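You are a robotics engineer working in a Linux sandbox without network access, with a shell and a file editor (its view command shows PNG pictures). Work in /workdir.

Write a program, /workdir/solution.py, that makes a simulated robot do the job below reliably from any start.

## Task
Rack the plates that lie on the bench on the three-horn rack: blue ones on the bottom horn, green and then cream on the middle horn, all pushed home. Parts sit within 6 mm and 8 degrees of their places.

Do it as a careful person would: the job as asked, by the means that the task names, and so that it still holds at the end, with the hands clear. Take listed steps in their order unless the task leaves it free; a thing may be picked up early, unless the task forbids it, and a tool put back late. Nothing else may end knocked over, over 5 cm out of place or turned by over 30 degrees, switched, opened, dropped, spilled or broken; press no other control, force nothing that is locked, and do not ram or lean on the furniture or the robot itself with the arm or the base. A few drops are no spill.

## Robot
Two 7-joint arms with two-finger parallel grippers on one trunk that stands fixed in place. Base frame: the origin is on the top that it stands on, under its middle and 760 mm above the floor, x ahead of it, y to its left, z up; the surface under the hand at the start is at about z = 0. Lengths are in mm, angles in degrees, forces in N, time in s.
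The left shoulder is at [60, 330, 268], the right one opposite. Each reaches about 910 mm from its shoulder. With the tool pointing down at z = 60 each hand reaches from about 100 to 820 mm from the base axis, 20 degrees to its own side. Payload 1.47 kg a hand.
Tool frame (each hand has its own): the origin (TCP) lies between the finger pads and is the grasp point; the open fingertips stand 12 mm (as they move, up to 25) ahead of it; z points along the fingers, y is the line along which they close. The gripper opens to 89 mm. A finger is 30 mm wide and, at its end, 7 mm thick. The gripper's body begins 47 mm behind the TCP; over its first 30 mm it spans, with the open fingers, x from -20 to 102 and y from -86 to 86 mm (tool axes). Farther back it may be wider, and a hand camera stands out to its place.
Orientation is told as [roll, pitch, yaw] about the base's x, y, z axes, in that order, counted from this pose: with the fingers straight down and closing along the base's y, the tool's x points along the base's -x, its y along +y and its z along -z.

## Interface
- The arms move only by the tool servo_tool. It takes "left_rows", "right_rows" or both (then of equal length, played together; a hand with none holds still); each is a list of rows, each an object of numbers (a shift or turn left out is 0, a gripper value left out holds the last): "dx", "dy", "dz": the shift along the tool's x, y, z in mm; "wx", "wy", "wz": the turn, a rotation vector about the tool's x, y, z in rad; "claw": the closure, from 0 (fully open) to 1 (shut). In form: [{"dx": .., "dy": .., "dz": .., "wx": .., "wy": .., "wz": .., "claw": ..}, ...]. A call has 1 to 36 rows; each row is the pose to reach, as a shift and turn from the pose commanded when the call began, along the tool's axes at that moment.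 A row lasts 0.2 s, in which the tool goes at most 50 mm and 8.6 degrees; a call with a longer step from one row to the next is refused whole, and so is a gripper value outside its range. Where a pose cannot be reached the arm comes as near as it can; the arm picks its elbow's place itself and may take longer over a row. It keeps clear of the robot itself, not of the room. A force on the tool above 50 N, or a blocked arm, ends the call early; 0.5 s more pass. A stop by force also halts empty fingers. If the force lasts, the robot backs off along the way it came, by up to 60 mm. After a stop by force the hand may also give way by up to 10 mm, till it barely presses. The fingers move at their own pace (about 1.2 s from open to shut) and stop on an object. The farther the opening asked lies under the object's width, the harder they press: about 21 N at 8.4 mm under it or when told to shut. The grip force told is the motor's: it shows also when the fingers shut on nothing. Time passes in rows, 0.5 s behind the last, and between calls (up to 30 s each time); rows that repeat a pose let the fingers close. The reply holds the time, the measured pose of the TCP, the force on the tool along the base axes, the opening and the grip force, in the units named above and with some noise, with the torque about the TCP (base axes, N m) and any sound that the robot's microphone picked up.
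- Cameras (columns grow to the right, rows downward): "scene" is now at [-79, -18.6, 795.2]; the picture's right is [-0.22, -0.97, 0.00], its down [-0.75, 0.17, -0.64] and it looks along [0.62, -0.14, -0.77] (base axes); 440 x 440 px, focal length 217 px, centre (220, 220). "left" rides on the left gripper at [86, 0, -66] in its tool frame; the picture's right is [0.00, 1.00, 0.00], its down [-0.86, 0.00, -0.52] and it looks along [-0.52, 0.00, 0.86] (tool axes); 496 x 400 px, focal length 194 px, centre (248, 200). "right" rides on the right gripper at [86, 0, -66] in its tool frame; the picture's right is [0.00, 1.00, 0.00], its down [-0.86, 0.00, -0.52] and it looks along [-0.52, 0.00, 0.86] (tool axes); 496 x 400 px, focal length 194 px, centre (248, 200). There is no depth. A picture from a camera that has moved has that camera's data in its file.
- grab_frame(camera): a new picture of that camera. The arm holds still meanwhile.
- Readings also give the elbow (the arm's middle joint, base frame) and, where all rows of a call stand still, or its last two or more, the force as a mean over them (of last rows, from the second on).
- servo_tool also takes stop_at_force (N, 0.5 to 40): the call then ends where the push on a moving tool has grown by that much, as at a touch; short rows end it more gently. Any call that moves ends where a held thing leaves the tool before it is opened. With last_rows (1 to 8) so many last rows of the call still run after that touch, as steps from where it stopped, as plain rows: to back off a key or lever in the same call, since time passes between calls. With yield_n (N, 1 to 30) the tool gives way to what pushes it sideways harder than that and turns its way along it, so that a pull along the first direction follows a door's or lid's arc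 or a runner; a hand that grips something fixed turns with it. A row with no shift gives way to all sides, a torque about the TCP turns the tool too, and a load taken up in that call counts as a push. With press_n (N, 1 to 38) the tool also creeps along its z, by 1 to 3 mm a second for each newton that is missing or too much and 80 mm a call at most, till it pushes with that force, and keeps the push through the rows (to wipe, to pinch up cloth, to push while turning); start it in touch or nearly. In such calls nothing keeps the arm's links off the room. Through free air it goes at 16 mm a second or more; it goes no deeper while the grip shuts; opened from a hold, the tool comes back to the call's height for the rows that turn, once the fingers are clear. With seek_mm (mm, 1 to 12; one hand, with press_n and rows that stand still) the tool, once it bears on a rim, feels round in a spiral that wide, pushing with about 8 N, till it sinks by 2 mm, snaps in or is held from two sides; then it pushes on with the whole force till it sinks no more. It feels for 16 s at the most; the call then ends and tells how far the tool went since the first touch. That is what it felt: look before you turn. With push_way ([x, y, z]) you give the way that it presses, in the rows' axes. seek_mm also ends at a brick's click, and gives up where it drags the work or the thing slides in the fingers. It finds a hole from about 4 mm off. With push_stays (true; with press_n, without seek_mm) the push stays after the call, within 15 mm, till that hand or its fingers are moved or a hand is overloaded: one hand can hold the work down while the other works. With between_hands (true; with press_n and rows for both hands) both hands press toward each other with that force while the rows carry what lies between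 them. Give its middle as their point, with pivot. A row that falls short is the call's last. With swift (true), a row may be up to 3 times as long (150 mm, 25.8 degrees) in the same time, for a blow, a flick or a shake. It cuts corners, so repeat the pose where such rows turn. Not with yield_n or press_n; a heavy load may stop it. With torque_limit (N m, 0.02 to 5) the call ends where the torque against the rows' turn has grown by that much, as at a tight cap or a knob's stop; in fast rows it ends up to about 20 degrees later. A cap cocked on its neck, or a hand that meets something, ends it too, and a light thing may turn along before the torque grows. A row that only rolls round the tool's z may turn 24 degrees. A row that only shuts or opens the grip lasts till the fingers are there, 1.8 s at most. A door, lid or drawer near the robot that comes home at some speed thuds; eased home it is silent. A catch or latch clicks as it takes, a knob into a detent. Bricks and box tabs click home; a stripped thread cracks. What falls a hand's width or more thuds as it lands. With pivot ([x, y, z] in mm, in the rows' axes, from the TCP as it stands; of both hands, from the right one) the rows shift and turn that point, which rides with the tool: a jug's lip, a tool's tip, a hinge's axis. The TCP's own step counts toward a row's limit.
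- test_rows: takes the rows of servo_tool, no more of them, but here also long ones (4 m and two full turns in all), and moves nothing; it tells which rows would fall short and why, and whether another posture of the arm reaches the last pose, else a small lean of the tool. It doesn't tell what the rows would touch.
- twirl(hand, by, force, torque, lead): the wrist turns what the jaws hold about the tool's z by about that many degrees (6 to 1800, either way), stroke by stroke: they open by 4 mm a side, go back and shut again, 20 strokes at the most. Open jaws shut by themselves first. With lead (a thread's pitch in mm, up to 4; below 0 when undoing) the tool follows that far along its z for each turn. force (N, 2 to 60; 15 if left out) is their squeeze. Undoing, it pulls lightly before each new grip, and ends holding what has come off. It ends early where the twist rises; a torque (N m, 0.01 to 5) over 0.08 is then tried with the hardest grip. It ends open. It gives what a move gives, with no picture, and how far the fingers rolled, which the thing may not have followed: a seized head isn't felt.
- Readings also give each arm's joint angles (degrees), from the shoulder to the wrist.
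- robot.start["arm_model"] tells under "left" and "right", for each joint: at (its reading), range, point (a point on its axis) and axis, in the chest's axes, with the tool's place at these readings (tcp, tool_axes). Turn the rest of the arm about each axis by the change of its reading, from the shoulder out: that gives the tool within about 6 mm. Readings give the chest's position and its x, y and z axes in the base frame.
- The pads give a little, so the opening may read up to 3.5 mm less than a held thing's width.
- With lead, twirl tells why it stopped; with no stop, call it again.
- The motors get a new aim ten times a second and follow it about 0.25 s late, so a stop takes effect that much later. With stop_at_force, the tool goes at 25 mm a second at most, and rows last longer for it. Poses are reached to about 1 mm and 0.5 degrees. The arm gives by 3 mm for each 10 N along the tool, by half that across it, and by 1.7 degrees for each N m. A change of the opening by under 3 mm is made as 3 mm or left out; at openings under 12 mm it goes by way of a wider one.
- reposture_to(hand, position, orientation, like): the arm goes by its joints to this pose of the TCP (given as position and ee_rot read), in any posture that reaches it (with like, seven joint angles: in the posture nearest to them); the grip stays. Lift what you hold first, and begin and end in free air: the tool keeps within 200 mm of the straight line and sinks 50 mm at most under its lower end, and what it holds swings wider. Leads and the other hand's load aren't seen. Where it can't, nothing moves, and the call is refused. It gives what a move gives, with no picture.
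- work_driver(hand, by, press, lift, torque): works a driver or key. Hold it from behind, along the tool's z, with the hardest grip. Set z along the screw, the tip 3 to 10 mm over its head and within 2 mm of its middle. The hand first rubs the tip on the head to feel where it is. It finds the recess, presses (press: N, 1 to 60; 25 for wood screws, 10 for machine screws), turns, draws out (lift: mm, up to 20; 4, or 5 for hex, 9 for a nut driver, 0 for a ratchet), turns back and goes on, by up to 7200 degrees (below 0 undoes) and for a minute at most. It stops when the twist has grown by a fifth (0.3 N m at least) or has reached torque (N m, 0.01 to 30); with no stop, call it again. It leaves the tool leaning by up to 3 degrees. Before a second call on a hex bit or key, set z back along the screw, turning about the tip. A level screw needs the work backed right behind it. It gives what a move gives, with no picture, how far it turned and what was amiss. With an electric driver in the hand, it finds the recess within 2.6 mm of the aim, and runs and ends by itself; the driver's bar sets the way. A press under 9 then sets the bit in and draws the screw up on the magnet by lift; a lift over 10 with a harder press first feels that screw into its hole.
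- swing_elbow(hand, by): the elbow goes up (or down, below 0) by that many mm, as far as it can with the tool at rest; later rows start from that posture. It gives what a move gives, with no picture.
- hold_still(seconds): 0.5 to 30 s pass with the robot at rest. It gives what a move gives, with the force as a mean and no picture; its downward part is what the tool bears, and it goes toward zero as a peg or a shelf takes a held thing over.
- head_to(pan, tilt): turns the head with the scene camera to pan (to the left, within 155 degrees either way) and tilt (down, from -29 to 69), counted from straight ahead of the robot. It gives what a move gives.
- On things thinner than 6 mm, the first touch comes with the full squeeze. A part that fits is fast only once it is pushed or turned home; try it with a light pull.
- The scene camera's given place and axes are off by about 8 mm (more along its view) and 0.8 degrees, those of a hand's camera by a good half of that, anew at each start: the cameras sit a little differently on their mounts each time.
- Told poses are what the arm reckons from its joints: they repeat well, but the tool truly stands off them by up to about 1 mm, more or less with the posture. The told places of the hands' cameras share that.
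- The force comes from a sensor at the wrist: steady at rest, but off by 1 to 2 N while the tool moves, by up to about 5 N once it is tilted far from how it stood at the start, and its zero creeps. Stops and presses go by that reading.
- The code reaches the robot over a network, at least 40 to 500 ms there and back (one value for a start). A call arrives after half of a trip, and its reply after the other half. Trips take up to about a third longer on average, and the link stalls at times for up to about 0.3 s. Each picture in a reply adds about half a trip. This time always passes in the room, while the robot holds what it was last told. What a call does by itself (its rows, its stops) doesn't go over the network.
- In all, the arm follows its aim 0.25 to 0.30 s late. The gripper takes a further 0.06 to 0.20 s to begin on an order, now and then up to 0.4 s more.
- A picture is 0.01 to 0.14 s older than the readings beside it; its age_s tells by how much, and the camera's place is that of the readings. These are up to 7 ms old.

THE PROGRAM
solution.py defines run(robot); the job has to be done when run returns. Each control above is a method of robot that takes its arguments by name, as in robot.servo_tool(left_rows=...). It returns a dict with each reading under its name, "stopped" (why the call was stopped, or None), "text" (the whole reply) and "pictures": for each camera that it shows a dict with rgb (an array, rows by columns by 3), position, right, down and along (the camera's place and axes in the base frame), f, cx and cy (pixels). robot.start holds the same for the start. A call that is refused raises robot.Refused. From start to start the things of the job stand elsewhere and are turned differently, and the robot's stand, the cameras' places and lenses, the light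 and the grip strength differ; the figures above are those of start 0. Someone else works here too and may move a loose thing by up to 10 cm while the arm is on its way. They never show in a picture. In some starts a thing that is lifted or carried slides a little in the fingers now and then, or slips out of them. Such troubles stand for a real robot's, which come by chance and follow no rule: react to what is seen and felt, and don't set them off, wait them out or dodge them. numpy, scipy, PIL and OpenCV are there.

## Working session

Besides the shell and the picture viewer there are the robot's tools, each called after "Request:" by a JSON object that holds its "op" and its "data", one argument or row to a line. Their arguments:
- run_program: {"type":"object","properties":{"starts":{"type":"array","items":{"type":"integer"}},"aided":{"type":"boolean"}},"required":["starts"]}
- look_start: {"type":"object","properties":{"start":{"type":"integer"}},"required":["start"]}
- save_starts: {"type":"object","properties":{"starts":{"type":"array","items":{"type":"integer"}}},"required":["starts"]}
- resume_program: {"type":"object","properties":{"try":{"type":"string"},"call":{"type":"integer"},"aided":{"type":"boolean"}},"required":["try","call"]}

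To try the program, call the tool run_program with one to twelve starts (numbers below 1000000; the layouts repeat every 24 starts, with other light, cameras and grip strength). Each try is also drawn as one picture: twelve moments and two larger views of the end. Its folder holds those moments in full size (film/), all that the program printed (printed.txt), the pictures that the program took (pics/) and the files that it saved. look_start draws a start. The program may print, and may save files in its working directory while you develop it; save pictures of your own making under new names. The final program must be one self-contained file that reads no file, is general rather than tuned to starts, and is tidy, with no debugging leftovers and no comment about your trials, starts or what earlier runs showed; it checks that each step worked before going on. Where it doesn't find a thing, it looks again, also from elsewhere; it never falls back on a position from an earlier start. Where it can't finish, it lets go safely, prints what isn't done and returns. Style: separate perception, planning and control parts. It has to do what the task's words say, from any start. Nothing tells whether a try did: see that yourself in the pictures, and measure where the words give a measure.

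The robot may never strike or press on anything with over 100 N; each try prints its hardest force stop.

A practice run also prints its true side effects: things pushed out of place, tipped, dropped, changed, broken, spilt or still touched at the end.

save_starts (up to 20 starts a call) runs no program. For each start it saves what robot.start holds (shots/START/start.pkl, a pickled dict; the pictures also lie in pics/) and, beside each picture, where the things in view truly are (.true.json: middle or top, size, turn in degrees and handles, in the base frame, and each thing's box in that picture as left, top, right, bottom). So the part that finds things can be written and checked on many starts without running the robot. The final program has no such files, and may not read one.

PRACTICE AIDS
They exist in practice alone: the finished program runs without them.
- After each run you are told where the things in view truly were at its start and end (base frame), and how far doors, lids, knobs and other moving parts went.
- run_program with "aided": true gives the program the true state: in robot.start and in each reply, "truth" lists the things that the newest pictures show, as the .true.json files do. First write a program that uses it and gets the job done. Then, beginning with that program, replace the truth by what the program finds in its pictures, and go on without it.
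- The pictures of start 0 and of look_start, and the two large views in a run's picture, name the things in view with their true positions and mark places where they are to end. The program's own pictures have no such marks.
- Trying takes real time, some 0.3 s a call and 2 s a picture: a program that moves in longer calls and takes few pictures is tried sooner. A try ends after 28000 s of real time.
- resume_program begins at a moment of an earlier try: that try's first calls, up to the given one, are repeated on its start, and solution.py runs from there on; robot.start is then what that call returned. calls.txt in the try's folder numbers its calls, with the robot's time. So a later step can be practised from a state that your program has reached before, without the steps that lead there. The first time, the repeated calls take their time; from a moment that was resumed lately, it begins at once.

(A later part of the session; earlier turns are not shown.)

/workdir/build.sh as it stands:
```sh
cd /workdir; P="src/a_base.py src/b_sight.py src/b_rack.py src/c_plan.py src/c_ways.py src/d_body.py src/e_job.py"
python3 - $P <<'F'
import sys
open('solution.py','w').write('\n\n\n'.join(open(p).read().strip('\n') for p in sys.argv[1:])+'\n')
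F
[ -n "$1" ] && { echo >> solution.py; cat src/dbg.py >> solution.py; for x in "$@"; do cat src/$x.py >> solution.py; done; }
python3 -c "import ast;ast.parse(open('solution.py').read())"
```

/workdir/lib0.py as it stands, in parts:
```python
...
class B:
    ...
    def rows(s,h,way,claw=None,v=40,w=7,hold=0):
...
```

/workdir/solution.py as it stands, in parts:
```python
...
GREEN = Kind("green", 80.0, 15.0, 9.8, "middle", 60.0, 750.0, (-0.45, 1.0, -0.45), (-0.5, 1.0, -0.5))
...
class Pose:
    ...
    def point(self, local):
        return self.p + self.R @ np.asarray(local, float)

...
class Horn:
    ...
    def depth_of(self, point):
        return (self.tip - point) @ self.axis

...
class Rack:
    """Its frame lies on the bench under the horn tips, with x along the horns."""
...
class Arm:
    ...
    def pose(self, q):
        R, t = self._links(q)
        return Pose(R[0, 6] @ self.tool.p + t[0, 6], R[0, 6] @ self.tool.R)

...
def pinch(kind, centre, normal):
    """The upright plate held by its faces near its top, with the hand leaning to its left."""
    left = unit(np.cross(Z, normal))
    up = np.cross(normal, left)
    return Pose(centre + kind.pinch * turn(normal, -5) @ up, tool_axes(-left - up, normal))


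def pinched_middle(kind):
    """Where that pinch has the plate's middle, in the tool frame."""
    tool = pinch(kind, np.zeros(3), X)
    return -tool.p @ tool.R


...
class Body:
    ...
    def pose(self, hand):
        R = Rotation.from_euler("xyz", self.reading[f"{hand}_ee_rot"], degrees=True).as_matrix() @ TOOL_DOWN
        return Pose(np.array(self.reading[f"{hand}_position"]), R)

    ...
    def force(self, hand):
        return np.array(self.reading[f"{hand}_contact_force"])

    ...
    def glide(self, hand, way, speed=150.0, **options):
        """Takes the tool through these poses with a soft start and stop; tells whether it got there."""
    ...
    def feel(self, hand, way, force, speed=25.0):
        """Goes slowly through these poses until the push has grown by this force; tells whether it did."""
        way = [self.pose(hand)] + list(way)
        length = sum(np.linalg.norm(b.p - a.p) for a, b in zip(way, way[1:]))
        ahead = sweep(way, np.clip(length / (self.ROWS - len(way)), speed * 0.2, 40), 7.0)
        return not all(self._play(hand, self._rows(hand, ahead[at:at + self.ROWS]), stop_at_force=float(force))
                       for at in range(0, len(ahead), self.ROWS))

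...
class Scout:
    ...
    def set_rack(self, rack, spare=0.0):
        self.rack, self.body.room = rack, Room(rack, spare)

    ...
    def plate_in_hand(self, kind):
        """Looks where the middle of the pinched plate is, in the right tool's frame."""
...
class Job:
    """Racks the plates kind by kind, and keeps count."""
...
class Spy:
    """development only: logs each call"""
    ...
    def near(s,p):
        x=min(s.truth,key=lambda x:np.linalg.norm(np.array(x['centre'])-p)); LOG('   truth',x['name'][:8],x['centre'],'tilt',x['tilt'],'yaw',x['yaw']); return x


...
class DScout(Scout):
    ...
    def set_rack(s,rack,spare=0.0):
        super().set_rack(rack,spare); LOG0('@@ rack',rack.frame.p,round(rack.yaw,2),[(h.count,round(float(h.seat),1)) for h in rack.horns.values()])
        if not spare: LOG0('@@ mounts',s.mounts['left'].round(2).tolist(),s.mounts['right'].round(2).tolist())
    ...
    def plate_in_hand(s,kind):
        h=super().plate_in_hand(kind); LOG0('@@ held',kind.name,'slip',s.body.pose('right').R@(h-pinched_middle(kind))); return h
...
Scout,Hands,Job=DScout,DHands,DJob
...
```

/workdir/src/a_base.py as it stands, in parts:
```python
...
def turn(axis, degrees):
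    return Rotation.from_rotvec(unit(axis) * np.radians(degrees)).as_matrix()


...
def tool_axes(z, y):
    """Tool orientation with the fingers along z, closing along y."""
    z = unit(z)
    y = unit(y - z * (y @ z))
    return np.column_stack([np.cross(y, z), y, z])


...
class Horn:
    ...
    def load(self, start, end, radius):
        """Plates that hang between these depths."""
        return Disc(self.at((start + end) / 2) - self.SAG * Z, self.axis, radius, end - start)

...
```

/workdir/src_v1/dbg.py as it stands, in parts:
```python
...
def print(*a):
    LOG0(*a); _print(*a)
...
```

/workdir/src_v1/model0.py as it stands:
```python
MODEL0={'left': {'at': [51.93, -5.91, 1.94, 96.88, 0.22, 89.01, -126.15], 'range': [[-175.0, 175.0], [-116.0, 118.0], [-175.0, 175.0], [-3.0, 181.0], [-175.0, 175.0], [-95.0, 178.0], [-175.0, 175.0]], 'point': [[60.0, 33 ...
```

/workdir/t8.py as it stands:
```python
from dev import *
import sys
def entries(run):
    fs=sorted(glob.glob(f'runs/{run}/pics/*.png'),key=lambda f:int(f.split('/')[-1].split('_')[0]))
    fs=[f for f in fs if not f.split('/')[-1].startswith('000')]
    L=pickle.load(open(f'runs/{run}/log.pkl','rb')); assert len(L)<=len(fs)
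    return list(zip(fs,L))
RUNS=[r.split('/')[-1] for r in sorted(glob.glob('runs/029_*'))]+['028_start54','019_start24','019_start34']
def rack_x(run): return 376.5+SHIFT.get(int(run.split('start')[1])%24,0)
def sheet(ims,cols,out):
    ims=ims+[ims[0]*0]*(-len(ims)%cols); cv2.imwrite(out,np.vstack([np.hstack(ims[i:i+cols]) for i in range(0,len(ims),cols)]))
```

```bash
cd /workdir && grep -n "does not go on" runs/031_start114/calls.log | head -2; awk 'NR>=1' runs/031_start114/calls.log | grep -n "@@ held" | head -20; n=$(grep -n "does not go on" runs/031_start114/calls.log | head -1 | cut -d: -f1); sed -n "$((n-75)),$((n+3))p" runs/031_start114/calls.log | grep -v grab_frame | sed 's/q\[.*\] / /' | cut -c1-200
```

```text
631:Starting over: the plate does not go on the horn.
108:@@ held blue slip [ 0.8 -0.2  0.3]
112:@@ held blue slip [ 0.6 -0.3  0.4]
190:@@ held blue slip [-0.2  0.1  0.9]
194:@@ held blue slip [0.1 0.5 0.8]
271:@@ held blue slip [ 0.8  0.2 -0.1]
275:@@ held blue slip [ 0.5  0.5 -0.1]
335:@@ held green slip [ 0.8  0.8 -1.6]
339:@@ held green slip [ 1.   0.5 -1.7]
345:@@ held green slip [ 0.6  0.3 -1.6]
349:@@ held green slip [ 0.7  0.4 -1.4]
407:@@ held green slip [ 0.3  1.4 -0.7]
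411:@@ held green slip [ 0.3  1.6 -0.9]
483:@@ held green slip [ 0.3  0.  -0.8]
487:@@ held green slip [ 0.   0.1 -1. ]
493:@@ held green slip [ 0.9 -0.1 -0.9]
497:@@ held green slip [ 1.  -0.8 -1.2]
573:@@ held green slip [ 0.1 -0.2 -0.7]
577:@@ held green slip [ 0.5 -0.3 -0.6]
583:@@ held green slip [ 0.7 -0.7 -0.6]
587:@@ held green slip [ 0.8 -0.3 -0.7]
  #495 servo7 l t1082.7 p[484.9,-135.8,93.7] e[-0.3,-0.2,120.7] F[-0.4,-0.1,-9.4] T[0.29,-0.49,-0.01] g58.8/26.5   
  #496 servo13 l t1086.5 p[459.9,10.5,101.4] e[0.4,-0.5,179.5] F[-0.3,-0.3,-9.3] T[0.57,-0.07,-0.01] g58.8/25.9   
  #497 servo21 l t1091.7 p[441.0,-65.1,169.6] e[89.9,0.0,-179.6] F[-0.5,0.1,-9.4] T[0.3,0.01,0.05] g58.8/26.7   
  #498 servo2 r t1094.5 p[530.1,-439.3,419.8] e[0.2,13.0,-179.9] F[-1.0,0.6,0.0] T[-0.08,-0.13,-0.08] g50.4/0.0   
  #499 repos r t1096.6 p[505.9,-284.8,420.1] e[19.0,10.0,-118.6] F[-0.7,0.9,0.1] T[-0.12,-0.07,-0.1] g50.4/0.0   
  #500 repos r t1098.5 p[437.5,-156.4,402.7] e[28.3,-16.3,-64.3] F[-0.6,1.2,0.5] T[-0.15,-0.04,-0.15] g50.4/0.1   
  #501 repos r t1100.6 p[357.0,-80.5,357.2] e[-0.1,-45.1,0.0] F[-0.3,1.3,0.6] T[-0.14,0.06,-0.2] g50.4/0.1   
  #502 servo3 r t1102.2 p[378.1,-79.0,336.4] e[0.0,-45.0,-0.1] F[-0.3,1.3,0.9] T[-0.14,0.09,-0.2] g50.4/0.0   
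  #503 servo17 r t1106.6 p[434.7,-80.6,279.5] e[0.0,-45.0,-0.1] F[-0.5,1.4,0.6] T[-0.14,0.02,-0.22] g50.4/0.1  {'stop_at_force': 5.5} 
  #504 servo2 r t1108.8 p[434.6,-81.0,279.6] e[-0.3,-45.0,0.4] F[-0.3,-0.9,1.3] T[-0.36,0.15,-0.05] g15.2/27.7   
  #505 servo2 l t1110.7 p[440.3,-65.1,169.7] e[90.2,0.2,-179.6] F[-0.3,0.0,0.6] T[0.19,0.01,0.04] g76.4/0.1   
  #506 servo8 l t1113.3 p[439.7,24.9,169.3] e[90.2,0.2,-179.6] F[-0.5,-0.2,0.8] T[0.21,0.0,0.06] g76.4/0.0   
  #507 servo20 r t1118.3 p[496.9,-393.1,463.2] e[4.0,-44.8,-92.3] F[-0.8,-0.2,-10.1] T[0.05,-0.03,0.0] g14.8/27.9   
  #508 servo11 r t1121.7 p[463.9,-594.2,458.5] e[4.3,-45.1,-92.5] F[-0.7,0.2,-10.4] T[0.0,-0.03,0.0] g14.8/27.9   
  #509 servo4 r t1123.5 p[419.9,-594.3,456.2] e[4.2,-45.1,-92.4] F[-0.5,0.1,-9.8] T[0.06,-0.01,-0.02] g14.8/27.8   
  #510 hold_ r t1125.0 p[419.4,-594.5,455.9] e[4.6,-44.6,-92.7] F[-0.3,-0.2,-10.1] T[0.05,0.01,-0.03] g14.8/27.8   
@@ held green slip [ 0.1 -0.2 -0.7]
  #512 servo5 r t1127.8 p[394.7,-594.4,455.7] e[4.1,-45.0,-92.5] F[-0.5,-0.2,-10.2] T[0.04,0.0,-0.01] g14.8/28.0   
  #513 hold_ r t1129.3 p[394.2,-594.4,455.7] e[4.1,-45.0,-92.5] F[-0.4,-0.1,-10.3] T[0.03,0.0,-0.02] g14.8/27.9   
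@@ held green slip [ 0.5 -0.3 -0.6]
  #515 servo3 r t1132.6 p[388.2,-594.1,456.0] e[4.1,-45.0,-92.5] F[-0.6,-0.2,-10.4] T[0.03,-0.01,0.0] g14.8/27.6   
  #516 servo20 r t1135.2 p[380.3,-593.9,456.5] e[5.6,-45.1,-93.3] F[2.8,-0.7,-9.6] T[0.01,-0.27,-0.05] g15.2/28.2  {'stop_at_force': 12.0} STOP row 8 (right hand): the force on the tool changed by as 
  #517 servo7 r t1137.6 p[418.1,-595.4,455.3] e[2.9,-44.8,-91.6] F[-0.5,-0.2,-10.1] T[0.05,-0.01,-0.01] g14.8/27.5   
  #518 hold_ r t1139.1 p[418.0,-595.3,455.6] e[2.9,-44.8,-91.6] F[-0.5,-0.2,-10.1] T[0.05,-0.01,-0.01] g14.8/28.3   
@@ held green slip [ 0.7 -0.7 -0.6]
  #520 servo5 r t1141.9 p[393.5,-594.4,456.3] e[3.8,-44.8,-92.2] F[-0.4,-0.1,-10.1] T[0.05,0.02,-0.02] g14.8/27.9   
  #521 hold_ r t1143.5 p[393.4,-595.2,456.4] e[3.8,-44.8,-92.2] F[-0.4,-0.1,-10.3] T[0.05,0.01,-0.03] g14.8/27.9   
@@ held green slip [ 0.8 -0.3 -0.7]
  #523 servo3 r t1146.0 p[387.0,-595.2,456.8] e[4.6,-44.8,-92.8] F[-0.4,-0.4,-10.2] T[0.07,0.0,-0.01] g14.8/28.0   
  #524 servo19 r t1148.3 p[380.4,-594.9,456.9] e[6.1,-45.2,-93.8] F[3.0,-1.7,-9.4] T[-0.04,-0.21,-0.08] g15.2/28.0  {'stop_at_force': 12.0} STOP row 7 (right hand): the force on the tool changed by as
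  #525 servo7 r t1150.8 p[418.5,-596.8,457.0] e[2.8,-44.7,-91.7] F[-0.7,-0.1,-10.4] T[0.02,-0.03,0.0] g14.8/27.8   
  #526 hold_ r t1152.2 p[418.5,-596.9,457.3] e[2.8,-44.7,-91.8] F[-0.6,-0.1,-10.4] T[0.01,-0.03,0.0] g14.8/27.8   
@@ held green slip [ 0.7 -0.4 -0.7]
  #528 servo5 r t1155.0 p[392.6,-596.8,456.9] e[4.0,-45.0,-92.3] F[-0.4,-0.1,-10.3] T[0.05,0.0,-0.03] g14.8/27.8   
  #529 hold_ r t1156.4 p[392.8,-596.7,456.9] e[4.0,-45.0,-92.3] F[-0.5,-0.2,-10.3] T[0.04,-0.01,-0.01] g14.8/27.9   
@@ held green slip [ 1.3 -0.2 -0.8]
  #531 servo3 r t1158.8 p[387.1,-596.6,457.5] e[4.1,-45.0,-92.3] F[-0.7,0.0,-10.2] T[0.04,-0.03,0.01] g14.8/27.8   
  #532 servo20 r t1161.1 p[381.4,-597.3,456.5] e[4.9,-45.1,-92.7] F[1.7,-0.7,-10.4] T[0.01,-0.12,-0.04] g15.2/28.0  {'stop_at_force': 12.0} STOP row 6 (right hand): the force on the tool changed by as
  #533 servo6 r t1163.3 p[417.7,-597.9,457.5] e[4.0,-44.6,-92.3] F[-0.6,-0.1,-10.2] T[0.03,-0.02,0.0] g14.8/27.8   
  #534 hold_ r t1164.8 p[417.6,-597.8,457.7] e[4.0,-44.6,-92.3] F[-0.6,-0.2,-10.3] T[0.05,-0.03,0.0] g14.8/28.1   
@@ held green slip [ 0.5 -0.5 -0.7]
  #536 servo5 r t1167.6 p[393.5,-597.0,457.2] e[4.3,-45.0,-93.0] F[-0.7,0.0,-10.3] T[0.04,-0.02,0.0] g14.8/27.2   
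  #537 hold_ r t1169.2 p[393.7,-597.1,457.0] e[4.3,-45.0,-92.9] F[-0.5,0.0,-10.2] T[0.05,-0.01,-0.01] g14.8/28.2   
@@ held green slip [ 0.7 -0.5 -0.8]
  #539 servo3 r t1171.6 p[387.1,-597.7,457.5] e[4.2,-44.8,-92.4] F[-0.6,0.0,-10.3] T[0.03,-0.02,-0.01] g14.8/27.6   
  #540 servo19 r t1173.8 p[381.6,-597.5,456.6] e[4.8,-44.8,-92.7] F[2.2,-1.2,-10.8] T[-0.06,-0.13,-0.05] g14.8/28.0  {'stop_at_force': 12.0} STOP row 6 (right hand): the force on the tool changed by a
  #541 servo6 r t1176.0 p[418.6,-598.9,456.5] e[3.3,-45.2,-91.9] F[-0.6,0.0,-10.3] T[0.03,-0.04,0.0] g14.8/28.0   
  #542 hold_ r t1177.4 p[418.5,-598.8,456.9] e[3.4,-45.3,-91.9] F[-0.6,-0.2,-10.4] T[0.03,-0.03,0.0] g14.8/27.8   
@@ held green slip [ 0.5 -0.5 -0.6]
  #544 servo5 r t1180.2 p[393.2,-599.1,456.2] e[3.8,-44.8,-92.2] F[-0.2,0.1,-10.4] T[0.0,0.01,-0.04] g14.8/28.1   
  #545 hold_ r t1181.7 p[392.9,-599.3,455.8] e[3.7,-44.8,-92.2] F[-0.4,0.0,-10.4] T[0.03,-0.01,-0.02] g14.8/28.0   
@@ held green slip [ 0.9 -0.1 -0.4]
  #547 servo3 r t1184.0 p[387.8,-599.2,455.5] e[4.5,-44.8,-92.7] F[-0.7,0.1,-10.3] T[0.0,-0.04,0.02] g14.8/28.0   
  #548 servo20 r t1186.3 p[381.4,-599.1,455.5] e[5.3,-45.0,-93.1] F[1.5,-0.7,-10.7] T[-0.02,-0.1,-0.04] g14.8/27.6  {'stop_at_force': 12.0} STOP row 7 (right hand): the force on the tool changed by as
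  #549 servo6 r t1188.5 p[418.0,-600.6,455.7] e[3.9,-44.7,-92.4] F[-0.3,0.3,-10.5] T[-0.01,-0.01,-0.03] g14.8/27.8   
  #550 hold_ r t1189.9 p[418.1,-600.4,455.9] e[4.0,-44.7,-92.4] F[-0.8,0.1,-10.5] T[0.01,-0.04,0.02] g14.8/27.7   
@@ held green slip [ 0.6 -0.5 -0.5]
  #552 servo5 r t1192.7 p[394.3,-600.0,455.5] e[4.0,-44.7,-92.4] F[-0.3,0.2,-10.2] T[0.02,0.0,-0.02] g14.8/27.9   
  #553 hold_ r t1194.1 p[393.4,-600.0,455.0] e[3.9,-44.7,-92.4] F[-0.3,0.3,-10.3] T[-0.02,0.01,-0.04] g14.8/27.7   
@@ held green slip [ 0.9 -0.4 -0.5]
  #555 servo3 r t1196.6 p[387.6,-600.0,456.4] e[4.2,-44.9,-92.5] F[-0.4,0.1,-10.4] T[0.01,-0.01,-0.02] g14.8/28.0   
  #556 servo20 r t1198.9 p[381.4,-600.4,455.0] e[5.1,-45.4,-93.0] F[2.5,-1.2,-11.1] T[-0.05,-0.15,-0.06] g14.8/27.8  {'stop_at_force': 12.0} STOP row 7 (right hand): the force on the tool changed by a
  #557 servo6 r t1201.2 p[418.5,-601.5,455.1] e[3.3,-44.6,-92.0] F[-0.7,0.0,-10.4] T[0.01,-0.04,0.0] g14.8/28.0   
Starting over: the plate does not go on the horn.
  #558 hold_ r t1203.2 p[418.3,-601.4,455.4] e[3.4,-44.6,-92.1] F[-0.5,0.1,-10.5] T[-0.01,-0.03,-0.01] g14.8/28.2   
  #559 hold_ r t1204.6 p[418.3,-601.4,455.4] e[3.4,-44.6,-92.1] F[-0.5,0.0,-10.4] T[0.01,-0.03,-0.01] g14.8/28.2   
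```

```bash
cd /workdir && cat t23.py; cat t21.py; cat dev.py | head -60
```

```text
from t8 import *
import re
m=load('a_base','b_sight','b_rack')
np.set_printoptions(precision=1)
for d in sorted(glob.glob('runs/031_*')):
    L=open(d+'/calls.log').read().split('\n')
    racks=[l[8:].split('[(')[0] for l in L if l.startswith('@@ rack')]
    if len(racks)<3: continue
    log=[l for l in pickle.load(open(d+'/log.pkl','rb')) if l['tag']=='band']
    held=[(l.split()[2],np.array(re.search(r'\[(.*)\]',l).group(1).split(),float)) for l in L if l.startswith('@@ held')]
    K={k.name:k for k in m.KINDS}; A={k:[] for k in K}
    if len(held)!=len(log): print(d,len(held),len(log)); continue
    for (kn,slip),l in zip(held,log):
        kind=K[kn]; tool=m.Pose(*l['pose']['right'])
        R=m.tool_axes(-m.Y-m.Z,m.X); nom=(-kind.pinch*m.turn(m.X,-5)@m.Z)@R
        t=min((t for t in l['truth'] if 'plate' in t['name']),key=lambda t:np.linalg.norm(np.array(t['centre'])-tool.p))
        A[kn].append(tool.point(nom)+slip-t['centre'])
    print(d[-3:],racks[2],'fails',sum('not go on' in l for l in L),*[(k[0],len(a),np.mean(a,0)) for k,a in A.items() if a])
from t8 import *
m=load('a_base','b_sight','b_rack')
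D=[]
for r in RUNS+['030_start100','030_start101','030_start105','030_start108']:
    true=np.array([rack_x(r),-600,0]); E=entries(r)
    if r.startswith('030'):
        for i,(f,l) in enumerate(E): l['tag']='head' if i<2 else 'rack' if 12<=i<18 else ''
    H=[m.View(pic(f),np.zeros(6),False) for f,l in E if l['tag'].startswith('head')][:2]
    if not r.startswith('030'): H=H[::-1]
    V=[m.View(pic(f),l['mount']) for f,l in E if l['tag']=='rack']
    k=m.find_rack(H)
    k1,a1=m.fit_rack(V[:1],k,(20,14,9,5,3),m.CALIBRATED_MOUNT)
    print(r,(k.frame.p-true)[:2],(k1.frame.p-true)[:2],round(a1,2))
    D.append((true,V,k1))
for lee in([.1,.1,.1,.5,.2,.2],[.1,1,.1,.5,.2,.2],[.5,.5,.5,.3,.3,.3],[1,1,1,.3,.3,.3]):
    A=[]
    for true,V,k1 in D:
        k2,a2=m.fit_rack(V,k1,(6,3,2),np.array(lee)); A.append(np.r_[(k2.frame.p-true)[:2],k2.yaw,a2])
    print(lee,np.mean(A,0),np.std(A,0),np.abs(A).max(0))
import json,glob,pickle,time,cv2,numpy as np
np.set_printoptions(precision=2,suppress=True,linewidth=200)
def load(*parts):
    g={'__name__':'sol'}
    import sys,types
    m=types.ModuleType('sol'); sys.modules['sol']=m
    exec(compile(''.join(open(f'/workdir/src/{p}.py').read() for p in parts),'sol','exec'),m.__dict__); return m
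def pic(f):
    c=json.load(open(f.replace('.png','.json'))); c['rgb']=cv2.imread(f)[:,:,::-1]; return c
NAME={'two':'blue','one-k':'green','half':'cream'}
def truth(s):
    T={}
    for c in ('left','right','scene'):
        for t in json.load(open(f'/workdir/shots/{s%24}/pics/000_{c}.true.json'))['things']:
            for k,n in NAME.items():
                if t['name'].startswith(k): T[tuple(t['centre'])]=n
    return [(n,np.array(c[:2])) for c,n in T.items()]
SHIFT={5:-50,8:-50,16:-50,10:50}
```

```bash
cd /workdir && cat src/x_exp.py; cat buildx.sh; cut -c1-100 src/model0.py; python3 - <<'F'
import pickle
log=pickle.load(open('runs/031_start114/log.pkl','rb'))
l=[l for l in log if l['n']==511][0]
for t in l['truth']: print({k:v for k,v in t.items()})
F
grep -n "@@ rack\|@@ mounts" runs/031_start114/calls.log | head -5; grep -n "@@ held" -B1 runs/031_start112/calls.log | head -8 | cut -c1-150
```

```text
def run(robot):
    r=Spy(robot); job=Job(r); b=job.body; job.set_rack(Rack.at(426,-600,0)); horn=job.rack.horns['middle']; kind=GREEN
    horn.seat-=15
    before,astride,home=pushing_way(kind,horn)
    dep=lambda y=0: (horn.tip-b.pose('right').point([-15,y,fingertip(PUSH_OPENING)]))@horn.axis-(horn.seat-15)
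    def show(tag):
        print('@@',tag,'%.2f (%.2f)'%(dep(),dep(34)-dep(-34)),b.force('right'),b.opening('right'),(b.reading['stopped'] or '')[:40])
    def nudge(d):
        v=-d*horn.axis@b.pose('right').R
        b._play('right',[dict(dx=v[0]*s,dy=v[1]*s,dz=v[2]*s) for s in (.5,1,1,1)])
    show('start')
    for d in [2,2,2,1,1,1]+[.5]*5+[.3]*12+[1]*4:
        nudge(d); show(d)
    nudge(-8); show('back')
    b.feel('right',[home.moved(-14*horn.axis)],8,4); show('feel8')
    nudge(-4); b.feel('right',[home.moved(-14*horn.axis)],16,4); show('feel16')
cd /workdir; cat src/a_base.py src/b_sight.py src/c_plan.py src/c_ways.py src/d_body.py src/e_job.py src/dbg.py src/$1.py > solution.py
cat >> solution.py <<'F'
_run=run
def run(robot):
    if 'arm_model' not in robot.start: robot.start['arm_model']=MODEL0
    _run(robot)
F
cat src/model0.py >> solution.py
MODEL0={'left': {'at': [51.93, -5.91, 1.94, 96.88, 0.22, 89.01, -126.15], 'range': [[-175.0, 175.0],
{'name': 'two-kilo weight plate', 'centre': [256.0, -600.0, 146.0], 'size': [190.0, 190.0, 19.0], 'yaw': 86.0, 'tilt': 87, 'foot_top_z': [13.0, 279.0]}
{'name': 'two-kilo weight plate', 'centre': [294.0, -600.0, 148.0], 'size': [190.0, 190.0, 19.0], 'yaw': 90.0, 'tilt': 87, 'foot_top_z': [44.0, 252.0]}
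{'name': 'two-kilo weight plate', 'centre': [275.0, -600.0, 147.0], 'size': [190.0, 190.0, 19.0], 'yaw': 88.0, 'tilt': 87, 'foot_top_z': [15.0, 279.0]}
{'name': 'one-kilo weight plate', 'centre': [228.0, -600.0, 384.0], 'size': [160.0, 160.0, 15.0], 'yaw': 89.0, 'tilt': 87, 'foot_top_z': [280.0, 489.0]}
{'name': 'one-kilo weight plate', 'centre': [243.0, -600.0, 385.0], 'size': [160.0, 160.0, 15.0], 'yaw': -18.0, 'tilt': 87, 'foot_top_z': [304.0, 467.0]}
{'name': 'one-kilo weight plate', 'centre': [259.0, -600.0, 386.0], 'size': [160.0, 160.0, 15.0], 'yaw': 87.0, 'tilt': 87, 'foot_top_z': [274.0, 498.0]}
{'name': 'one-kilo weight plate', 'centre': [423.0, -600.0, 396.0], 'size': [160.0, 160.0, 15.0], 'yaw': 91.0, 'tilt': 87, 'foot_top_z': [307.0, 486.0]}
{'name': 'half-kilo weight plate', 'centre': [498.0, -701.0, 6.0], 'size': [135.0, 135.0, 12.0], 'yaw': 99.0, 'tilt': 0, 'foot_top_z': [0.0, 13.0]}
{'name': 'half-kilo weight plate', 'centre': [690.0, -5.0, 6.0], 'size': [135.0, 135.0, 12.0], 'yaw': 90.0, 'tilt': 0, 'foot_top_z': [0.0, 13.0]}
{'name': 'half-kilo weight plate', 'centre': [674.0, -366.0, 6.0], 'size': [135.0, 135.0, 12.0], 'yaw': 91.0, 'tilt': 0, 'foot_top_z': [0.0, 13.0]}
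{'name': 'half-kilo weight plate', 'centre': [700.0, -717.0, 6.0], 'size': [135.0, 135.0, 12.0], 'yaw': 81.0, 'tilt': 0, 'foot_top_z': [0.0, 13.0]}
{'name': 'one-and-a-half-kilo weight plate', 'centre': [248.0, -600.0, 601.0], 'size': [175.0, 175.0, 18.0], 'yaw': 95.0, 'tilt': 87, 'foot_top_z': [481.0, 721.0]}
{'name': 'one-and-a-half-kilo weight plate', 'centre': [229.0, -600.0, 600.0], 'size': [175.0, 175.0, 18.0], 'yaw': 92.0, 'tilt': 87, 'foot_top_z': [480.0, 720.0]}
{'name': 'five-kilo weight plate', 'centre': [233.0, -600.0, 145.0], 'size': [230.0, 230.0, 26.0], 'yaw': 92.0, 'tilt': 87, 'foot_top_z': [-13.0, 302.0]}
5:@@ rack [ 375.1 -609.4    0. ] -0.13 [(0, 132.0), (0, 158.0), (0, 121.0)]
61:@@ rack [ 375.9 -602.1    0. ] -0.74 [(0, 132.0), (0, 158.0), (0, 121.0)]
77:@@ rack [ 377.7 -599.9    0. ] 0.49 [(0, 132.0), (0, 158.0), (0, 121.0)]
78:@@ mounts [-6.15, 1.47, 5.37, -0.57, -0.47, -0.42] [-2.92, 0.89, 1.26, -0.09, -0.39, 0.08]
140:@@ rack [ 377.7 -599.9    0. ] 0.49 [(1, 112.8), (0, 158.0), (0, 121.0)]
104-  #98 grab_frame {'camera': 'right'}
105:@@ held blue slip [ 0.4  0.9 -0.4]
--
108-  #101 grab_frame {'camera': 'right'}
109:@@ held blue slip [ 0.1  1.2 -0.9]
--
114-  #106 grab_frame {'camera': 'right'}
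115:@@ held blue slip [-0.4  1.6 -0.7]
```

```bash
cd /workdir && cat > buildx.sh <<'F'
cd /workdir; sh build.sh "$@"
cat >> solution.py <<'G'
_run=run
def run(robot):
    if 'arm_model' not in robot.start: robot.start['arm_model']=MODEL0
    _run(robot)
G
cat src/model0.py >> solution.py
F
cat > src/x_tol.py <<'F'
def run(robot):
    r=Spy(robot); job=Job(r); b=job.body; sc=job.scout
    sc.mounts['right'][:]=MOUNT
    sc.set_rack(Rack([376.5,-600],0)); horn=sc.rack.horns[KIND.horn]; kind=KIND
    R=pinch(kind,horn.tip,horn.axis).R
    for dz in np.arange(-4,3.1,1):
        held=sc.plate_in_hand(kind)
        t=r.near(b.pose('right').point(held)); print('held',R@(held-pinched_middle(kind)),'est',b.pose('right').point(held),t['centre'])
        for dy in np.arange(-3,3.1,1):
            aside=dy*Y+dz*Z
            at=lambda d: Pose(horn.at(d)+aside-R@held,R)
            b.glide('right',[at(-kind.thickness/2-6)],40); 
            c0=b.pose('right').point(held); c0=c0-horn.at(horn.depth_of(c0))
            b.feel('right',[at(10)],6,12)
            c=b.pose('right').point(held); d=horn.depth_of(c); c=c-horn.at(d)
            print('TOL',dy,dz,'pre',c0[1:],'end',c[1:],'depth',round(d,1),'F',b.force('right'),'STOP' if b.reading['stopped'] else 'ok')
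            b.glide('right',[at(-kind.thickness/2-12)],40)
F
cat > src/x_p.py <<'F'
MOUNT=[-2.92, 0.89, 1.26, -0.09, -0.39, 0.08]; KIND=GREEN
F
sh buildx.sh x_p x_tol; grep -n "^ *510\b" runs/031_start114/calls.txt | cut -c1-200; head -3 runs/031_start114/calls.txt | cut -c1-200
```

```text
510:510 1125.0 s hold_still
1 1.8 s head_to
2 2.2 s grab_frame
3 4.2 s head_to
```

Request:
{"op": "resume_program", "data": {
  "try": "031_start114",
  "call": 510,
  "aided": true
}}

```text
start 114: the program ran to its end; ended at 1453 s after 184 calls; force stops 0; side effects: plate green is still touched; picture: runs/032_start114/film.png
truly, at the start (base frame, mm): two-kilo weight plate middle [480.0, -47.0, 10.0], turned 89.0 degrees; two-kilo weight plate middle [479.0, -500.0, 10.0], turned 85.0 degrees; two-kilo weight plate middle [475.0, -272.0, 10.0], turned 81.0 degrees; one-kilo weight plate middle [482.0, 178.0, 8.0], turned 98.0 degrees; one-kilo weight plate middle [692.0, 161.0, 8.0], turned 88.0 degrees; one-kilo weight plate middle [691.0, -179.0, 8.0], turned 85.0 degrees; one-kilo weight plate middle [694.0, -538.0, 8.0], turned 85.0 degrees; half-kilo weight plate middle [498.0, -701.0, 6.0], turned 99.0 degrees; half-kilo weight plate middle [690.0, -5.0, 6.0], turned 90.0 degrees; half-kilo weight plate middle [674.0, -366.0, 6.0], turned 91.0 degrees; half-kilo weight plate middle [700.0, -717.0, 6.0], turned 81.0 degrees; one-and-a-half-kilo weight plate middle [248.0, -600.0, 601.0], turned 95.0 degrees; one-and-a-half-kilo weight plate middle [229.0, -600.0, 600.0], turned 92.0 degrees
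truly, at the end (base frame, mm): two-kilo weight plate middle [256.0, -600.0, 146.0], turned 86.0 degrees; two-kilo weight plate middle [294.0, -600.0, 148.0], turned 90.0 degrees; two-kilo weight plate middle [275.0, -600.0, 147.0], turned 88.0 degrees; one-kilo weight plate middle [228.0, -600.0, 384.0], turned 89.0 degrees; one-kilo weight plate middle [243.0, -600.0, 385.0], turned -18.0 degrees; one-kilo weight plate middle [259.0, -600.0, 386.0], turned 87.0 degrees; one-kilo weight plate middle [394.0, -598.0, 398.0], turned 90.0 degrees; half-kilo weight plate middle [498.0, -701.0, 6.0], turned 99.0 degrees; half-kilo weight plate middle [690.0, -5.0, 6.0], turned 90.0 degrees; half-kilo weight plate middle [674.0, -366.0, 6.0], turned 91.0 degrees; half-kilo weight plate middle [700.0, -717.0, 6.0], turned 81.0 degrees; one-and-a-half-kilo weight plate middle [248.0, -600.0, 601.0], turned 95.0 degrees; one-and-a-half-kilo weight plate middle [229.0, -600.0, 600.0], turned 92.0 degrees; five-kilo weight plate middle [233.0, -600.0, 145.0], turned 92.0 degrees
 395.1 -596.3  394.5] [395.0, -598.0, 395.0]
TOL -3.0 0.0 pre [-3.3 -0.1] end [-3.  -0.1] depth -9.6 F [ 2.  -0.8 -9.3] STOP
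TOL -2.0 0.0 pre [-2.  -0.2] end [-1.9  0.5] depth -9.3 F [ 2.3 -1.  -9.2] STOP
TOL -1.0 0.0 pre [-1.6  0.9] end [-1.5 -0.1] depth -9.4 F [  2.5  -0.8 -10.4] STOP
TOL 0.0 0.0 pre [-0.4  0.2] end [-0.1  0.1] depth -8.9 F [  1.4  -0.7 -10.6] STOP
TOL 1.0 0.0 pre [1.7 0.8] end [ 0.8 -0.2] depth 10.3 F [  0.1   0.3 -10.5] ok
TOL 2.0 0.0 pre [2.2 1.2] end [1.8 0.2] depth 9.8 F [  0.    0.4 -10.6] ok
TOL 3.0 0.0 pre [2.8 0.4] end [3.2 0.4] depth -8.7 F [  2.2   0.2 -10.1] STOP
held [ 1.7  0.  -0.6] est [ 395.7 -597.7  395.8] [395.0, -599.0, 396.0]
TOL -3.0 1.0 pre [-2.9  1.1] end [-2.9  1.4] depth -10.3 F [  1.9   0.3 -10. ] STOP
TOL -2.0 1.0 pre [-2.4  2. ] end [-1.4  1.9] depth -10.2 F [  2.8  -0.6 -10.4] STOP
TOL -1.0 1.0 pre [-0.9  1.4] end [-1.4  1.5] depth -10.2 F [  2.7   0.1 -10.3] STOP
TOL 0.0 1.0 pre [-0.9  1.2] end [-0.5  0.4] depth -10.0 F [  3.   -0.8 -10.6] STOP
TOL 1.0 1.0 pre [1.7 1.5] end [0.4 0.6] depth -8.8 F [  0.    0.1 -10.7] STOP
TOL 2.0 1.0 pre [1.5 2.1] end [1.9 1.2] depth -9.4 F [  2.3  -0.4 -10.6] STOP
TOL 3.0 1.0 pre [3.5 1.3] end [3.1 0.9] depth -9.5 F [  2.5  -0.3 -10. ] STOP
held [ 1.3 -0.4 -0.6] est [ 394.7 -597.4  396.2] [394.0, -598.0, 397.0]
TOL -3.0 2.0 pre [-2.7  2.7] end [-3.1  2.3] depth -9.4 F [  2.5  -0.9 -11.1] STOP
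TOL -2.0 2.0 pre [-0.9  2.2] end [-1.   3.2] depth -9.5 F [ 2.7 -0.1 -9.2] STOP
TOL -1.0 2.0 pre [-1.5  2.5] end [-1.1  2.3] depth -9.6 F [  0.1   0.3 -10.4] STOP
TOL 0.0 2.0 pre [-0.3  2.4] end [0.1 1.6] depth -9.3 F [  1.5  -0.3 -10.5] STOP
TOL 1.0 2.0 pre [0.4 2.7] end [1.  1.4] depth -9.1 F [  0.2   0.4 -10.5] STOP
TOL 2.0 2.0 pre [1.5 2.5] end [1.4 1.7] depth -9.3 F [  2.    0.5 -10.8] STOP
TOL 3.0 2.0 pre [3.  1.3] end [2.7 1.8] depth -9.3 F [ 1.5 -0.6 -9.7] STOP
held [ 1.2 -0.1 -0.8] est [ 395.1 -596.7  397.4] [394.0, -597.0, 398.0]
TOL -3.0 3.0 pre [-2.6  2.7] end [-2.4  3.2] depth -10.0 F [ 1.9 -0.6 -9.6] STOP
TOL -2.0 3.0 pre [-1.9  2.9] end [-1.6  3.2] depth -9.4 F [  1.6  -0.3 -10.3] STOP
TOL -1.0 3.0 pre [-0.7  3.2] end [-1.1  3.5] depth -9.4 F [  2.6  -0.5 -10.6] STOP
TOL 0.0 3.0 pre [-0.   3.7] end [-0.1  3.4] depth -9.4 F [  0.3   0.5 -10.3] STOP
TOL 1.0 3.0 pre [1.  3.3] end [1.2 3.3] depth -9.2 F [ 1.8  0.  -9.9] STOP
TOL 2.0 3.0 pre [1.7 2.7] end [1.6 3. ] depth -9.2 F [  0.5   0.2 -10.1] STOP
TOL 3.0 3.0 pre [2.7 3.4] end [3.  3.6] depth -9.1 F [ 1.1  0.3 -9.7] STOP
```

```bash
cd /workdir && grep -v "truth" runs/032_start114/printed.txt | head -42
```

```text
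held [-0.1 -0.3 -0.5] est [ 422.8 -599.4  395.6] [423.0, -600.0, 396.0]
TOL -3.0 -4.0 pre [-2.6 -3.3] end [-3.  -3.8] depth -8.5 F [ 1.3 -0.7 -9.1] STOP
TOL -2.0 -4.0 pre [-2.1 -3.7] end [-1.4 -3.5] depth -8.7 F [ 1.5 -0.9 -9.1] STOP
TOL -1.0 -4.0 pre [-0.6 -4.7] end [-0.9 -4.1] depth -8.4 F [  1.7  -0.7 -10.5] STOP
TOL 0.0 -4.0 pre [-0.1 -3.6] end [-0.  -4.2] depth -8.4 F [  1.4   0.  -10.4] STOP
TOL 1.0 -4.0 pre [ 0.7 -3.9] end [ 0.2 -4.3] depth -8.2 F [  2.1  -0.9 -10.4] STOP
TOL 2.0 -4.0 pre [ 2.3 -4.3] end [ 2.3 -3.9] depth -8.5 F [  1.4  -0.9 -10.5] STOP
TOL 3.0 -4.0 pre [ 2.7 -3.9] end [ 3.1 -4.7] depth -8.1 F [  1.8  -0.6 -10.4] STOP
held [ 0.6 -0.3 -0.4] est [ 397.3 -596.3  392.3] [397.0, -597.0, 393.0]
TOL -3.0 -3.0 pre [-3.1 -3.5] end [-3.2 -2.4] depth -8.9 F [  2.1  -1.3 -11. ] STOP
TOL -2.0 -3.0 pre [-2.3 -3.1] end [-2.  -2.3] depth -9.4 F [ 2.  -1.1 -9.2] STOP
TOL -1.0 -3.0 pre [-0.4 -3.1] end [-1.3 -2.8] depth -9.2 F [  1.9  -1.1 -10.7] STOP
TOL 0.0 -3.0 pre [-0.1 -2.4] end [-0.1 -2.4] depth -9.4 F [ 1.4 -0.9 -9.1] STOP
TOL 1.0 -3.0 pre [ 1.5 -2.8] end [ 1.  -2.4] depth 10.3 F [ 0.5  0.2 -8.5] ok
TOL 2.0 -3.0 pre [ 2.1 -3.1] end [ 1.7 -2.1] depth 5.7 F [-1.1 -0.5 -8.2] STOP
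TOL 3.0 -3.0 pre [ 3.6 -3.2] end [ 3.3 -2.6] depth -9.3 F [  2.1  -0.8 -10.9] STOP
held [ 0.9 -0.1 -0.8] est [ 395.3 -596.4  391.3] [395.0, -597.0, 392.0]
TOL -3.0 -2.0 pre [-3.8 -1.9] end [-3.7 -1.8] depth -9.5 F [  1.6  -0.7 -10.6] STOP
TOL -2.0 -2.0 pre [-1.9 -1.8] end [-2.3 -2.6] depth -9.4 F [  1.8  -1.  -10.7] STOP
TOL -1.0 -2.0 pre [-0.9 -1.9] end [-0.6 -1.9] depth 10.2 F [  0.2   0.5 -10.2] ok
TOL 0.0 -2.0 pre [ 0.6 -1.4] end [ 0.2 -2.3] depth -8.6 F [ -0.2  -0.1 -10.5] STOP
TOL 1.0 -2.0 pre [ 0.8 -2.4] end [ 0.9 -1.8] depth 9.8 F [ -0.1   0.  -10.5] ok
TOL 2.0 -2.0 pre [ 2.6 -1.2] end [ 2.  -2.2] depth 10.9 F [ -0.2  -0.1 -10.5] ok
TOL 3.0 -2.0 pre [ 3.1 -1.4] end [ 2.8 -2. ] depth -9.3 F [  2.1  -1.2 -11. ] STOP
held [ 1.7 -0.1 -0.7] est [ 395.9 -596.6  393.6] [395.0, -598.0, 394.0]
TOL -3.0 -1.0 pre [-2.9 -0.9] end [-3.1 -1.4] depth -10.0 F [  2.   -1.  -10.2] STOP
TOL -2.0 -1.0 pre [-2.  -0.5] end [-1.9 -1. ] depth -10.1 F [  2.2  -1.2 -10.3] STOP
TOL -1.0 -1.0 pre [-0.9 -0.5] end [-0.8 -1.3] depth -10.1 F [  2.2  -0.5 -10.9] STOP
TOL 0.0 -1.0 pre [ 0.3 -0.8] end [-0.6 -0.8] depth 10.3 F [  0.1  -0.1 -10.5] ok
TOL 1.0 -1.0 pre [0.6 0. ] end [ 1.1 -1.3] depth 10.2 F [  0.    0.3 -10.1] ok
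TOL 2.0 -1.0 pre [ 2.4 -0.1] end [ 2.3 -1. ] depth 9.7 F [  0.1   0.  -10.5] ok
TOL 3.0 -1.0 pre [ 3.3 -1.8] end [ 3.  -1.4] depth -9.6 F [  2.4  -0.6 -11. ] STOP
held [ 1.1  0.3 -0.9] est [ 395.1 -596.3  394.5] [395.0, -598.0, 395.0]
TOL -3.0 0.0 pre [-3.3 -0.1] end [-3.  -0.1] depth -9.6 F [ 2.  -0.8 -9.3] STOP
TOL -2.0 0.0 pre [-2.  -0.2] end [-1.9  0.5] depth -9.3 F [ 2.3 -1.  -9.2] STOP
TOL -1.0 0.0 pre [-1.6  0.9] end [-1.5 -0.1] depth -9.4 F [  2.5  -0.8 -10.4] STOP
TOL 0.0 0.0 pre [-0.4  0.2] end [-0.1  0.1] depth -8.9 F [  1.4  -0.7 -10.6] STOP
TOL 1.0 0.0 pre [1.7 0.8] end [ 0.8 -0.2] depth 10.3 F [  0.1   0.3 -10.5] ok
TOL 2.0 0.0 pre [2.2 1.2] end [1.8 0.2] depth 9.8 F [  0.    0.4 -10.6] ok
TOL 3.0 0.0 pre [2.8 0.4] end [3.2 0.4] depth -8.7 F [  2.2   0.2 -10.1] STOP
held [ 1.7  0.  -0.6] est [ 395.7 -597.7  395.8] [395.0, -599.0, 396.0]
TOL -3.0 1.0 pre [-2.9  1.1] end [-2.9  1.4] depth -10.3 F [  1.9   0.3 -10. ] STOP
```

```bash
cd /workdir && cat > t24.py <<'F'
from dev import *
import re
from scipy.spatial.transform import Rotation
m=load('a_base')
K={k.name:k for k in m.KINDS}
arr=lambda s:np.array(re.split('[ ,]+',s.strip()),float)
ALL={k:[] for k in K}
for d in sorted(glob.glob('runs/031_*')+glob.glob('runs/030_*')):
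    L=open(d+'/calls.log').read().split('\n'); rack=None; rows={k:[] for k in K}; prev=None
    for l in L:
        if l.startswith('@@ rack'):
            g=re.match(r'@@ rack \[(.*?)\] (\S+)',l); rack=m.Rack(arr(g.group(1))[:2],float(g.group(2)))
        if l.startswith('@@ held'):
            kind=K[l.split()[2]]; slip=arr(re.search(r'\[(.*)\]',l).group(1)); fresh=True
        g=re.search(r' r t\S+ p\[(.*?)\] e\[(.*?)\] F\[(.*?)\] T\[(.*?)\]',l)
        if g:
            p,e,F,T=map(arr,g.groups()); R=Rotation.from_euler('xyz',e,degrees=True).as_matrix()@m.TOOL_DOWN
            if ("'stop_at_force': 12.0" in l or "'stop_at_force': 8.0" in l) and prev is not None and p[1]<-560 and p[2]>150:
                R0=m.tool_axes(-m.Y-m.Z,m.X); nom=(-kind.pinch*m.turn(m.X,-5)@m.Z)@R0
                h=rack.horns[kind.horn]; pp,RR=prev
                c=pp+RR@nom+slip; c0=c-h.at(h.depth_of(c))
                c=p+R@nom+slip; dep=h.depth_of(c); c1=c-h.at(dep)
                rows[kind.name].append((*c0[1:],*c1[1:],dep>0))
            prev=p,R
    for k,r in rows.items():
        r=np.array(r)
        if len(r):
            ALL[k]+=list(r); ok=r[:,4]>0
            print(d[5:],k,'ok',r[ok,:2].round(1).tolist(),'fail',len(r[~ok]),r[~ok,:2].round(1).tolist()[:7])
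img=np.full((500,1500,3),255,np.uint8)
for i,(k,r) in enumerate(ALL.items()):
    o=np.array([250+500*i,250])
    for a in range(-6,7): cv2.line(img,(o[0]+a*40,0),(o[0]+a*40,500),(220,220,220) if a else (0,0,0)); cv2.line(img,(o[0]-240,250-a*40),(o[0]+240,250-a*40),(220,220,220) if a else (0,0,0))
    for y,z,y1,z1,ok in r:
        if abs(y)<6 and abs(z)<6: cv2.circle(img,(int(o[0]+40*y),int(250-40*z)),4,(0,160,0) if ok else (0,0,255),-1)
cv2.imwrite('/tmp/win.png',img)
F
python3 t24.py | cut -c1-210
```

```text
030_start100 blue ok [[-0.4, -1.4], [-0.0, -1.4], [-0.2, -1.4]] fail 0 []
030_start100 green ok [[0.3, -1.7], [-0.0, -1.8], [-0.1, -1.5], [0.1, -1.1]] fail 0 []
030_start100 cream ok [[0.1, -1.5], [0.4, -0.8], [-0.2, -2.4], [-0.1, -1.2]] fail 2 [[0.7, -1.7], [0.0, -1.7]]
030_start101 blue ok [[0.0, -1.0], [0.5, -1.5], [-0.1, -1.4]] fail 0 []
030_start101 green ok [[0.6, -1.0], [-0.2, -1.0], [0.4, -0.3], [0.1, -1.6]] fail 0 []
030_start101 cream ok [[0.3, -0.4], [0.1, -1.6], [-0.4, -1.3], [0.0, -1.2]] fail 0 []
030_start105 blue ok [[-0.5, -1.7], [-0.7, -0.9], [0.1, -0.9]] fail 0 []
030_start105 green ok [[-0.3, -1.3], [0.2, -2.0], [0.2, -1.6], [1.0, -0.7]] fail 0 []
030_start105 cream ok [[0.1, -1.6], [0.2, -1.7], [0.2, -1.7], [-0.4, -0.9]] fail 0 []
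030_start108 blue ok [[-0.9, -1.4], [-0.5, -0.1], [-0.2, -0.4]] fail 0 []
030_start108 green ok [[-0.1, -0.3], [0.2, -0.9], [-1.1, -0.6], [0.1, -1.1]] fail 0 []
030_start108 cream ok [[1.1, 0.7], [-0.7, -0.5], [0.1, -0.6], [0.4, -0.7]] fail 1 [[0.3, -1.0]]
031_start109 blue ok [[-0.5, 0.4], [0.0, 0.2], [-0.4, 0.3]] fail 0 []
031_start109 green ok [[0.3, -0.2], [0.1, 0.7], [-0.1, -0.1], [0.0, 0.7]] fail 0 []
031_start109 cream ok [[-0.1, -0.3], [0.5, -0.3], [0.0, 0.7], [-0.5, 0.1]] fail 0 []
031_start110 blue ok [[0.6, 0.2], [0.6, -0.5], [-0.1, 1.1]] fail 12 [[0.2, -0.2], [-0.6, 1.2], [-0.1, 3.8], [0.1, 6.0], [-1.3, 5.3], [-0.4, 7.0], [-0.4, 0.3]]
031_start110 green ok [[-0.4, -0.2], [0.4, -0.4], [-0.3, 0.2], [0.3, -0.3]] fail 1 [[0.3, 0.1]]
031_start110 cream ok [[0.7, -0.2], [0.2, 0.2], [-0.4, 0.3], [-0.0, -0.4]] fail 6 [[-0.1, -0.5], [-0.9, -0.1], [-3.1, -1.6], [-2.8, -1.4], [-2.4, -0.5], [-3.5, -0.8]]
031_start111 blue ok [[0.2, 0.2], [0.0, 0.3], [0.2, -0.2]] fail 0 []
031_start111 green ok [[0.3, -0.2], [-0.4, 0.1], [-0.8, -0.5], [-0.3, 0.3]] fail 0 []
031_start111 cream ok [[-0.2, 0.6], [0.0, 0.2], [0.2, 0.4], [0.1, -0.7]] fail 0 []
031_start112 blue ok [] fail 18 [[0.3, 0.4], [-0.4, 2.1], [-0.1, 4.5], [0.3, 5.6], [0.7, 6.2], [0.5, 5.8], [-0.2, 0.0]]
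031_start112 green ok [[-0.2, -0.2], [0.4, -0.1], [0.4, -0.1]] fail 39 [[-0.6, 0.3], [-0.3, 0.6], [-2.1, 0.8], [-0.4, 2.1], [-1.3, 3.7], [-2.7, 4.3], [0.5, 0.1]]
031_start113 blue ok [[-0.4, -0.4], [0.0, 0.4], [-0.5, 0.4]] fail 0 []
031_start113 green ok [[0.2, -0.3], [-0.1, -0.5], [0.7, 0.8], [-0.1, 0.0]] fail 0 []
031_start113 cream ok [[-0.0, 0.1], [0.3, -0.2], [0.0, 0.1], [-0.0, 0.0]] fail 0 []
031_start114 blue ok [[-0.4, -0.1], [0.6, -0.4], [-0.6, 0.3]] fail 0 []
031_start114 green ok [[0.5, 0.1], [0.1, -0.7], [0.5, -0.5], [0.2, 0.0]] fail 8 [[0.4, -0.3], [-0.4, 0.8], [0.1, 0.7], [-0.8, 1.4], [-2.3, 2.0], [-3.5, 2.0], [-4.6, 0.4]]
031_start114 cream ok [[-1.0, 0.2], [-0.3, 0.9], [0.4, 0.7], [0.6, -0.3]] fail 0 []
031_start115 blue ok [[-0.5, 0.4], [0.1, 0.5], [0.1, 0.3]] fail 6 [[0.5, 1.1], [-0.2, 2.2], [-1.1, 4.2], [-1.1, 5.8], [0.3, 5.0], [-0.3, 5.0]]
031_start115 green ok [[0.1, 0.2], [-0.3, 0.0], [0.1, 0.2], [-0.5, 0.3]] fail 0 []
031_start115 cream ok [[0.1, -0.8], [-0.5, 0.4], [-0.4, 0.1], [0.5, 0.3]] fail 2 [[0.7, 0.4], [-0.2, 0.1]]
031_start116 blue ok [[-0.4, -0.0], [-0.2, 0.5], [-0.2, 0.2]] fail 6 [[-0.0, -0.1], [0.4, 2.0], [-0.8, 3.8], [-0.8, 4.6], [-0.8, 4.8], [-1.1, 4.3]]
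031_start116 green ok [[-1.7, -0.2], [0.3, 0.3], [-0.9, 1.7], [0.2, -0.8]] fail 20 [[0.2, -0.1], [0.1, 1.3], [-1.1, 1.3], [-0.1, 0.8], [-1.2, 0.1], [-1.7, 0.8], [-2.1, 0.7]]
031_start116 cream ok [[-1.2, 0.8], [0.3, -0.2], [0.2, 0.1], [-0.3, 0.8]] fail 1 [[0.3, -0.3]]
031_start117 blue ok [[-0.5, -0.1], [-0.7, -0.2]] fail 36 [[0.3, 0.4], [-0.4, 2.7], [-0.3, 4.6], [-2.2, 4.8], [-1.7, 5.3], [-2.9, 7.3], [0.7, -0.1]]
031_start117 green ok [[-1.1, 0.6], [0.8, -1.0], [-0.6, -0.2], [-0.3, -0.1]] fail 4 [[-0.5, -0.6], [0.3, 0.2], [-1.4, 0.3], [0.1, 0.7]]
031_start117 cream ok [[-1.1, -0.0], [-0.1, -0.5], [-0.8, -1.3], [-0.7, -0.5]] fail 5 [[0.6, 0.5], [-0.2, 0.1], [0.6, -0.3], [0.3, 0.1], [0.2, -0.7]]
031_start98 blue ok [[0.6, 0.3], [0.4, 0.4], [-0.4, 0.2]] fail 12 [[-0.0, 0.7], [-0.8, 2.3], [0.0, 3.9], [0.2, 5.9], [0.7, 5.9], [0.2, 5.6], [0.4, 0.3]]
031_start98 green ok [[0.1, -0.2], [0.2, 0.0], [1.3, 0.4], [-0.2, 0.2]] fail 3 [[0.0, -0.4], [1.0, 0.2], [0.0, 0.1]]
031_start98 cream ok [[0.9, 0.3], [-0.7, 0.1], [0.2, -0.1], [0.3, -0.3]] fail 0 []
031_start99 blue ok [[-0.3, 0.7], [0.1, -0.1], [-0.2, -1.4]] fail 30 [[-0.2, 0.5], [-0.8, 2.5], [-0.5, 4.0], [-1.8, 5.8], [-0.8, 5.5], [-0.8, 6.8], [0.1, 0.0]]
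031_start99 green ok [[-0.4, -0.4], [0.4, 0.4], [-0.3, 0.1], [-0.1, -0.4]] fail 0 []
031_start99 cream ok [[0.1, 0.2], [0.4, 0.6], [-0.3, -0.3], [0.2, 0.2]] fail 0 []
```

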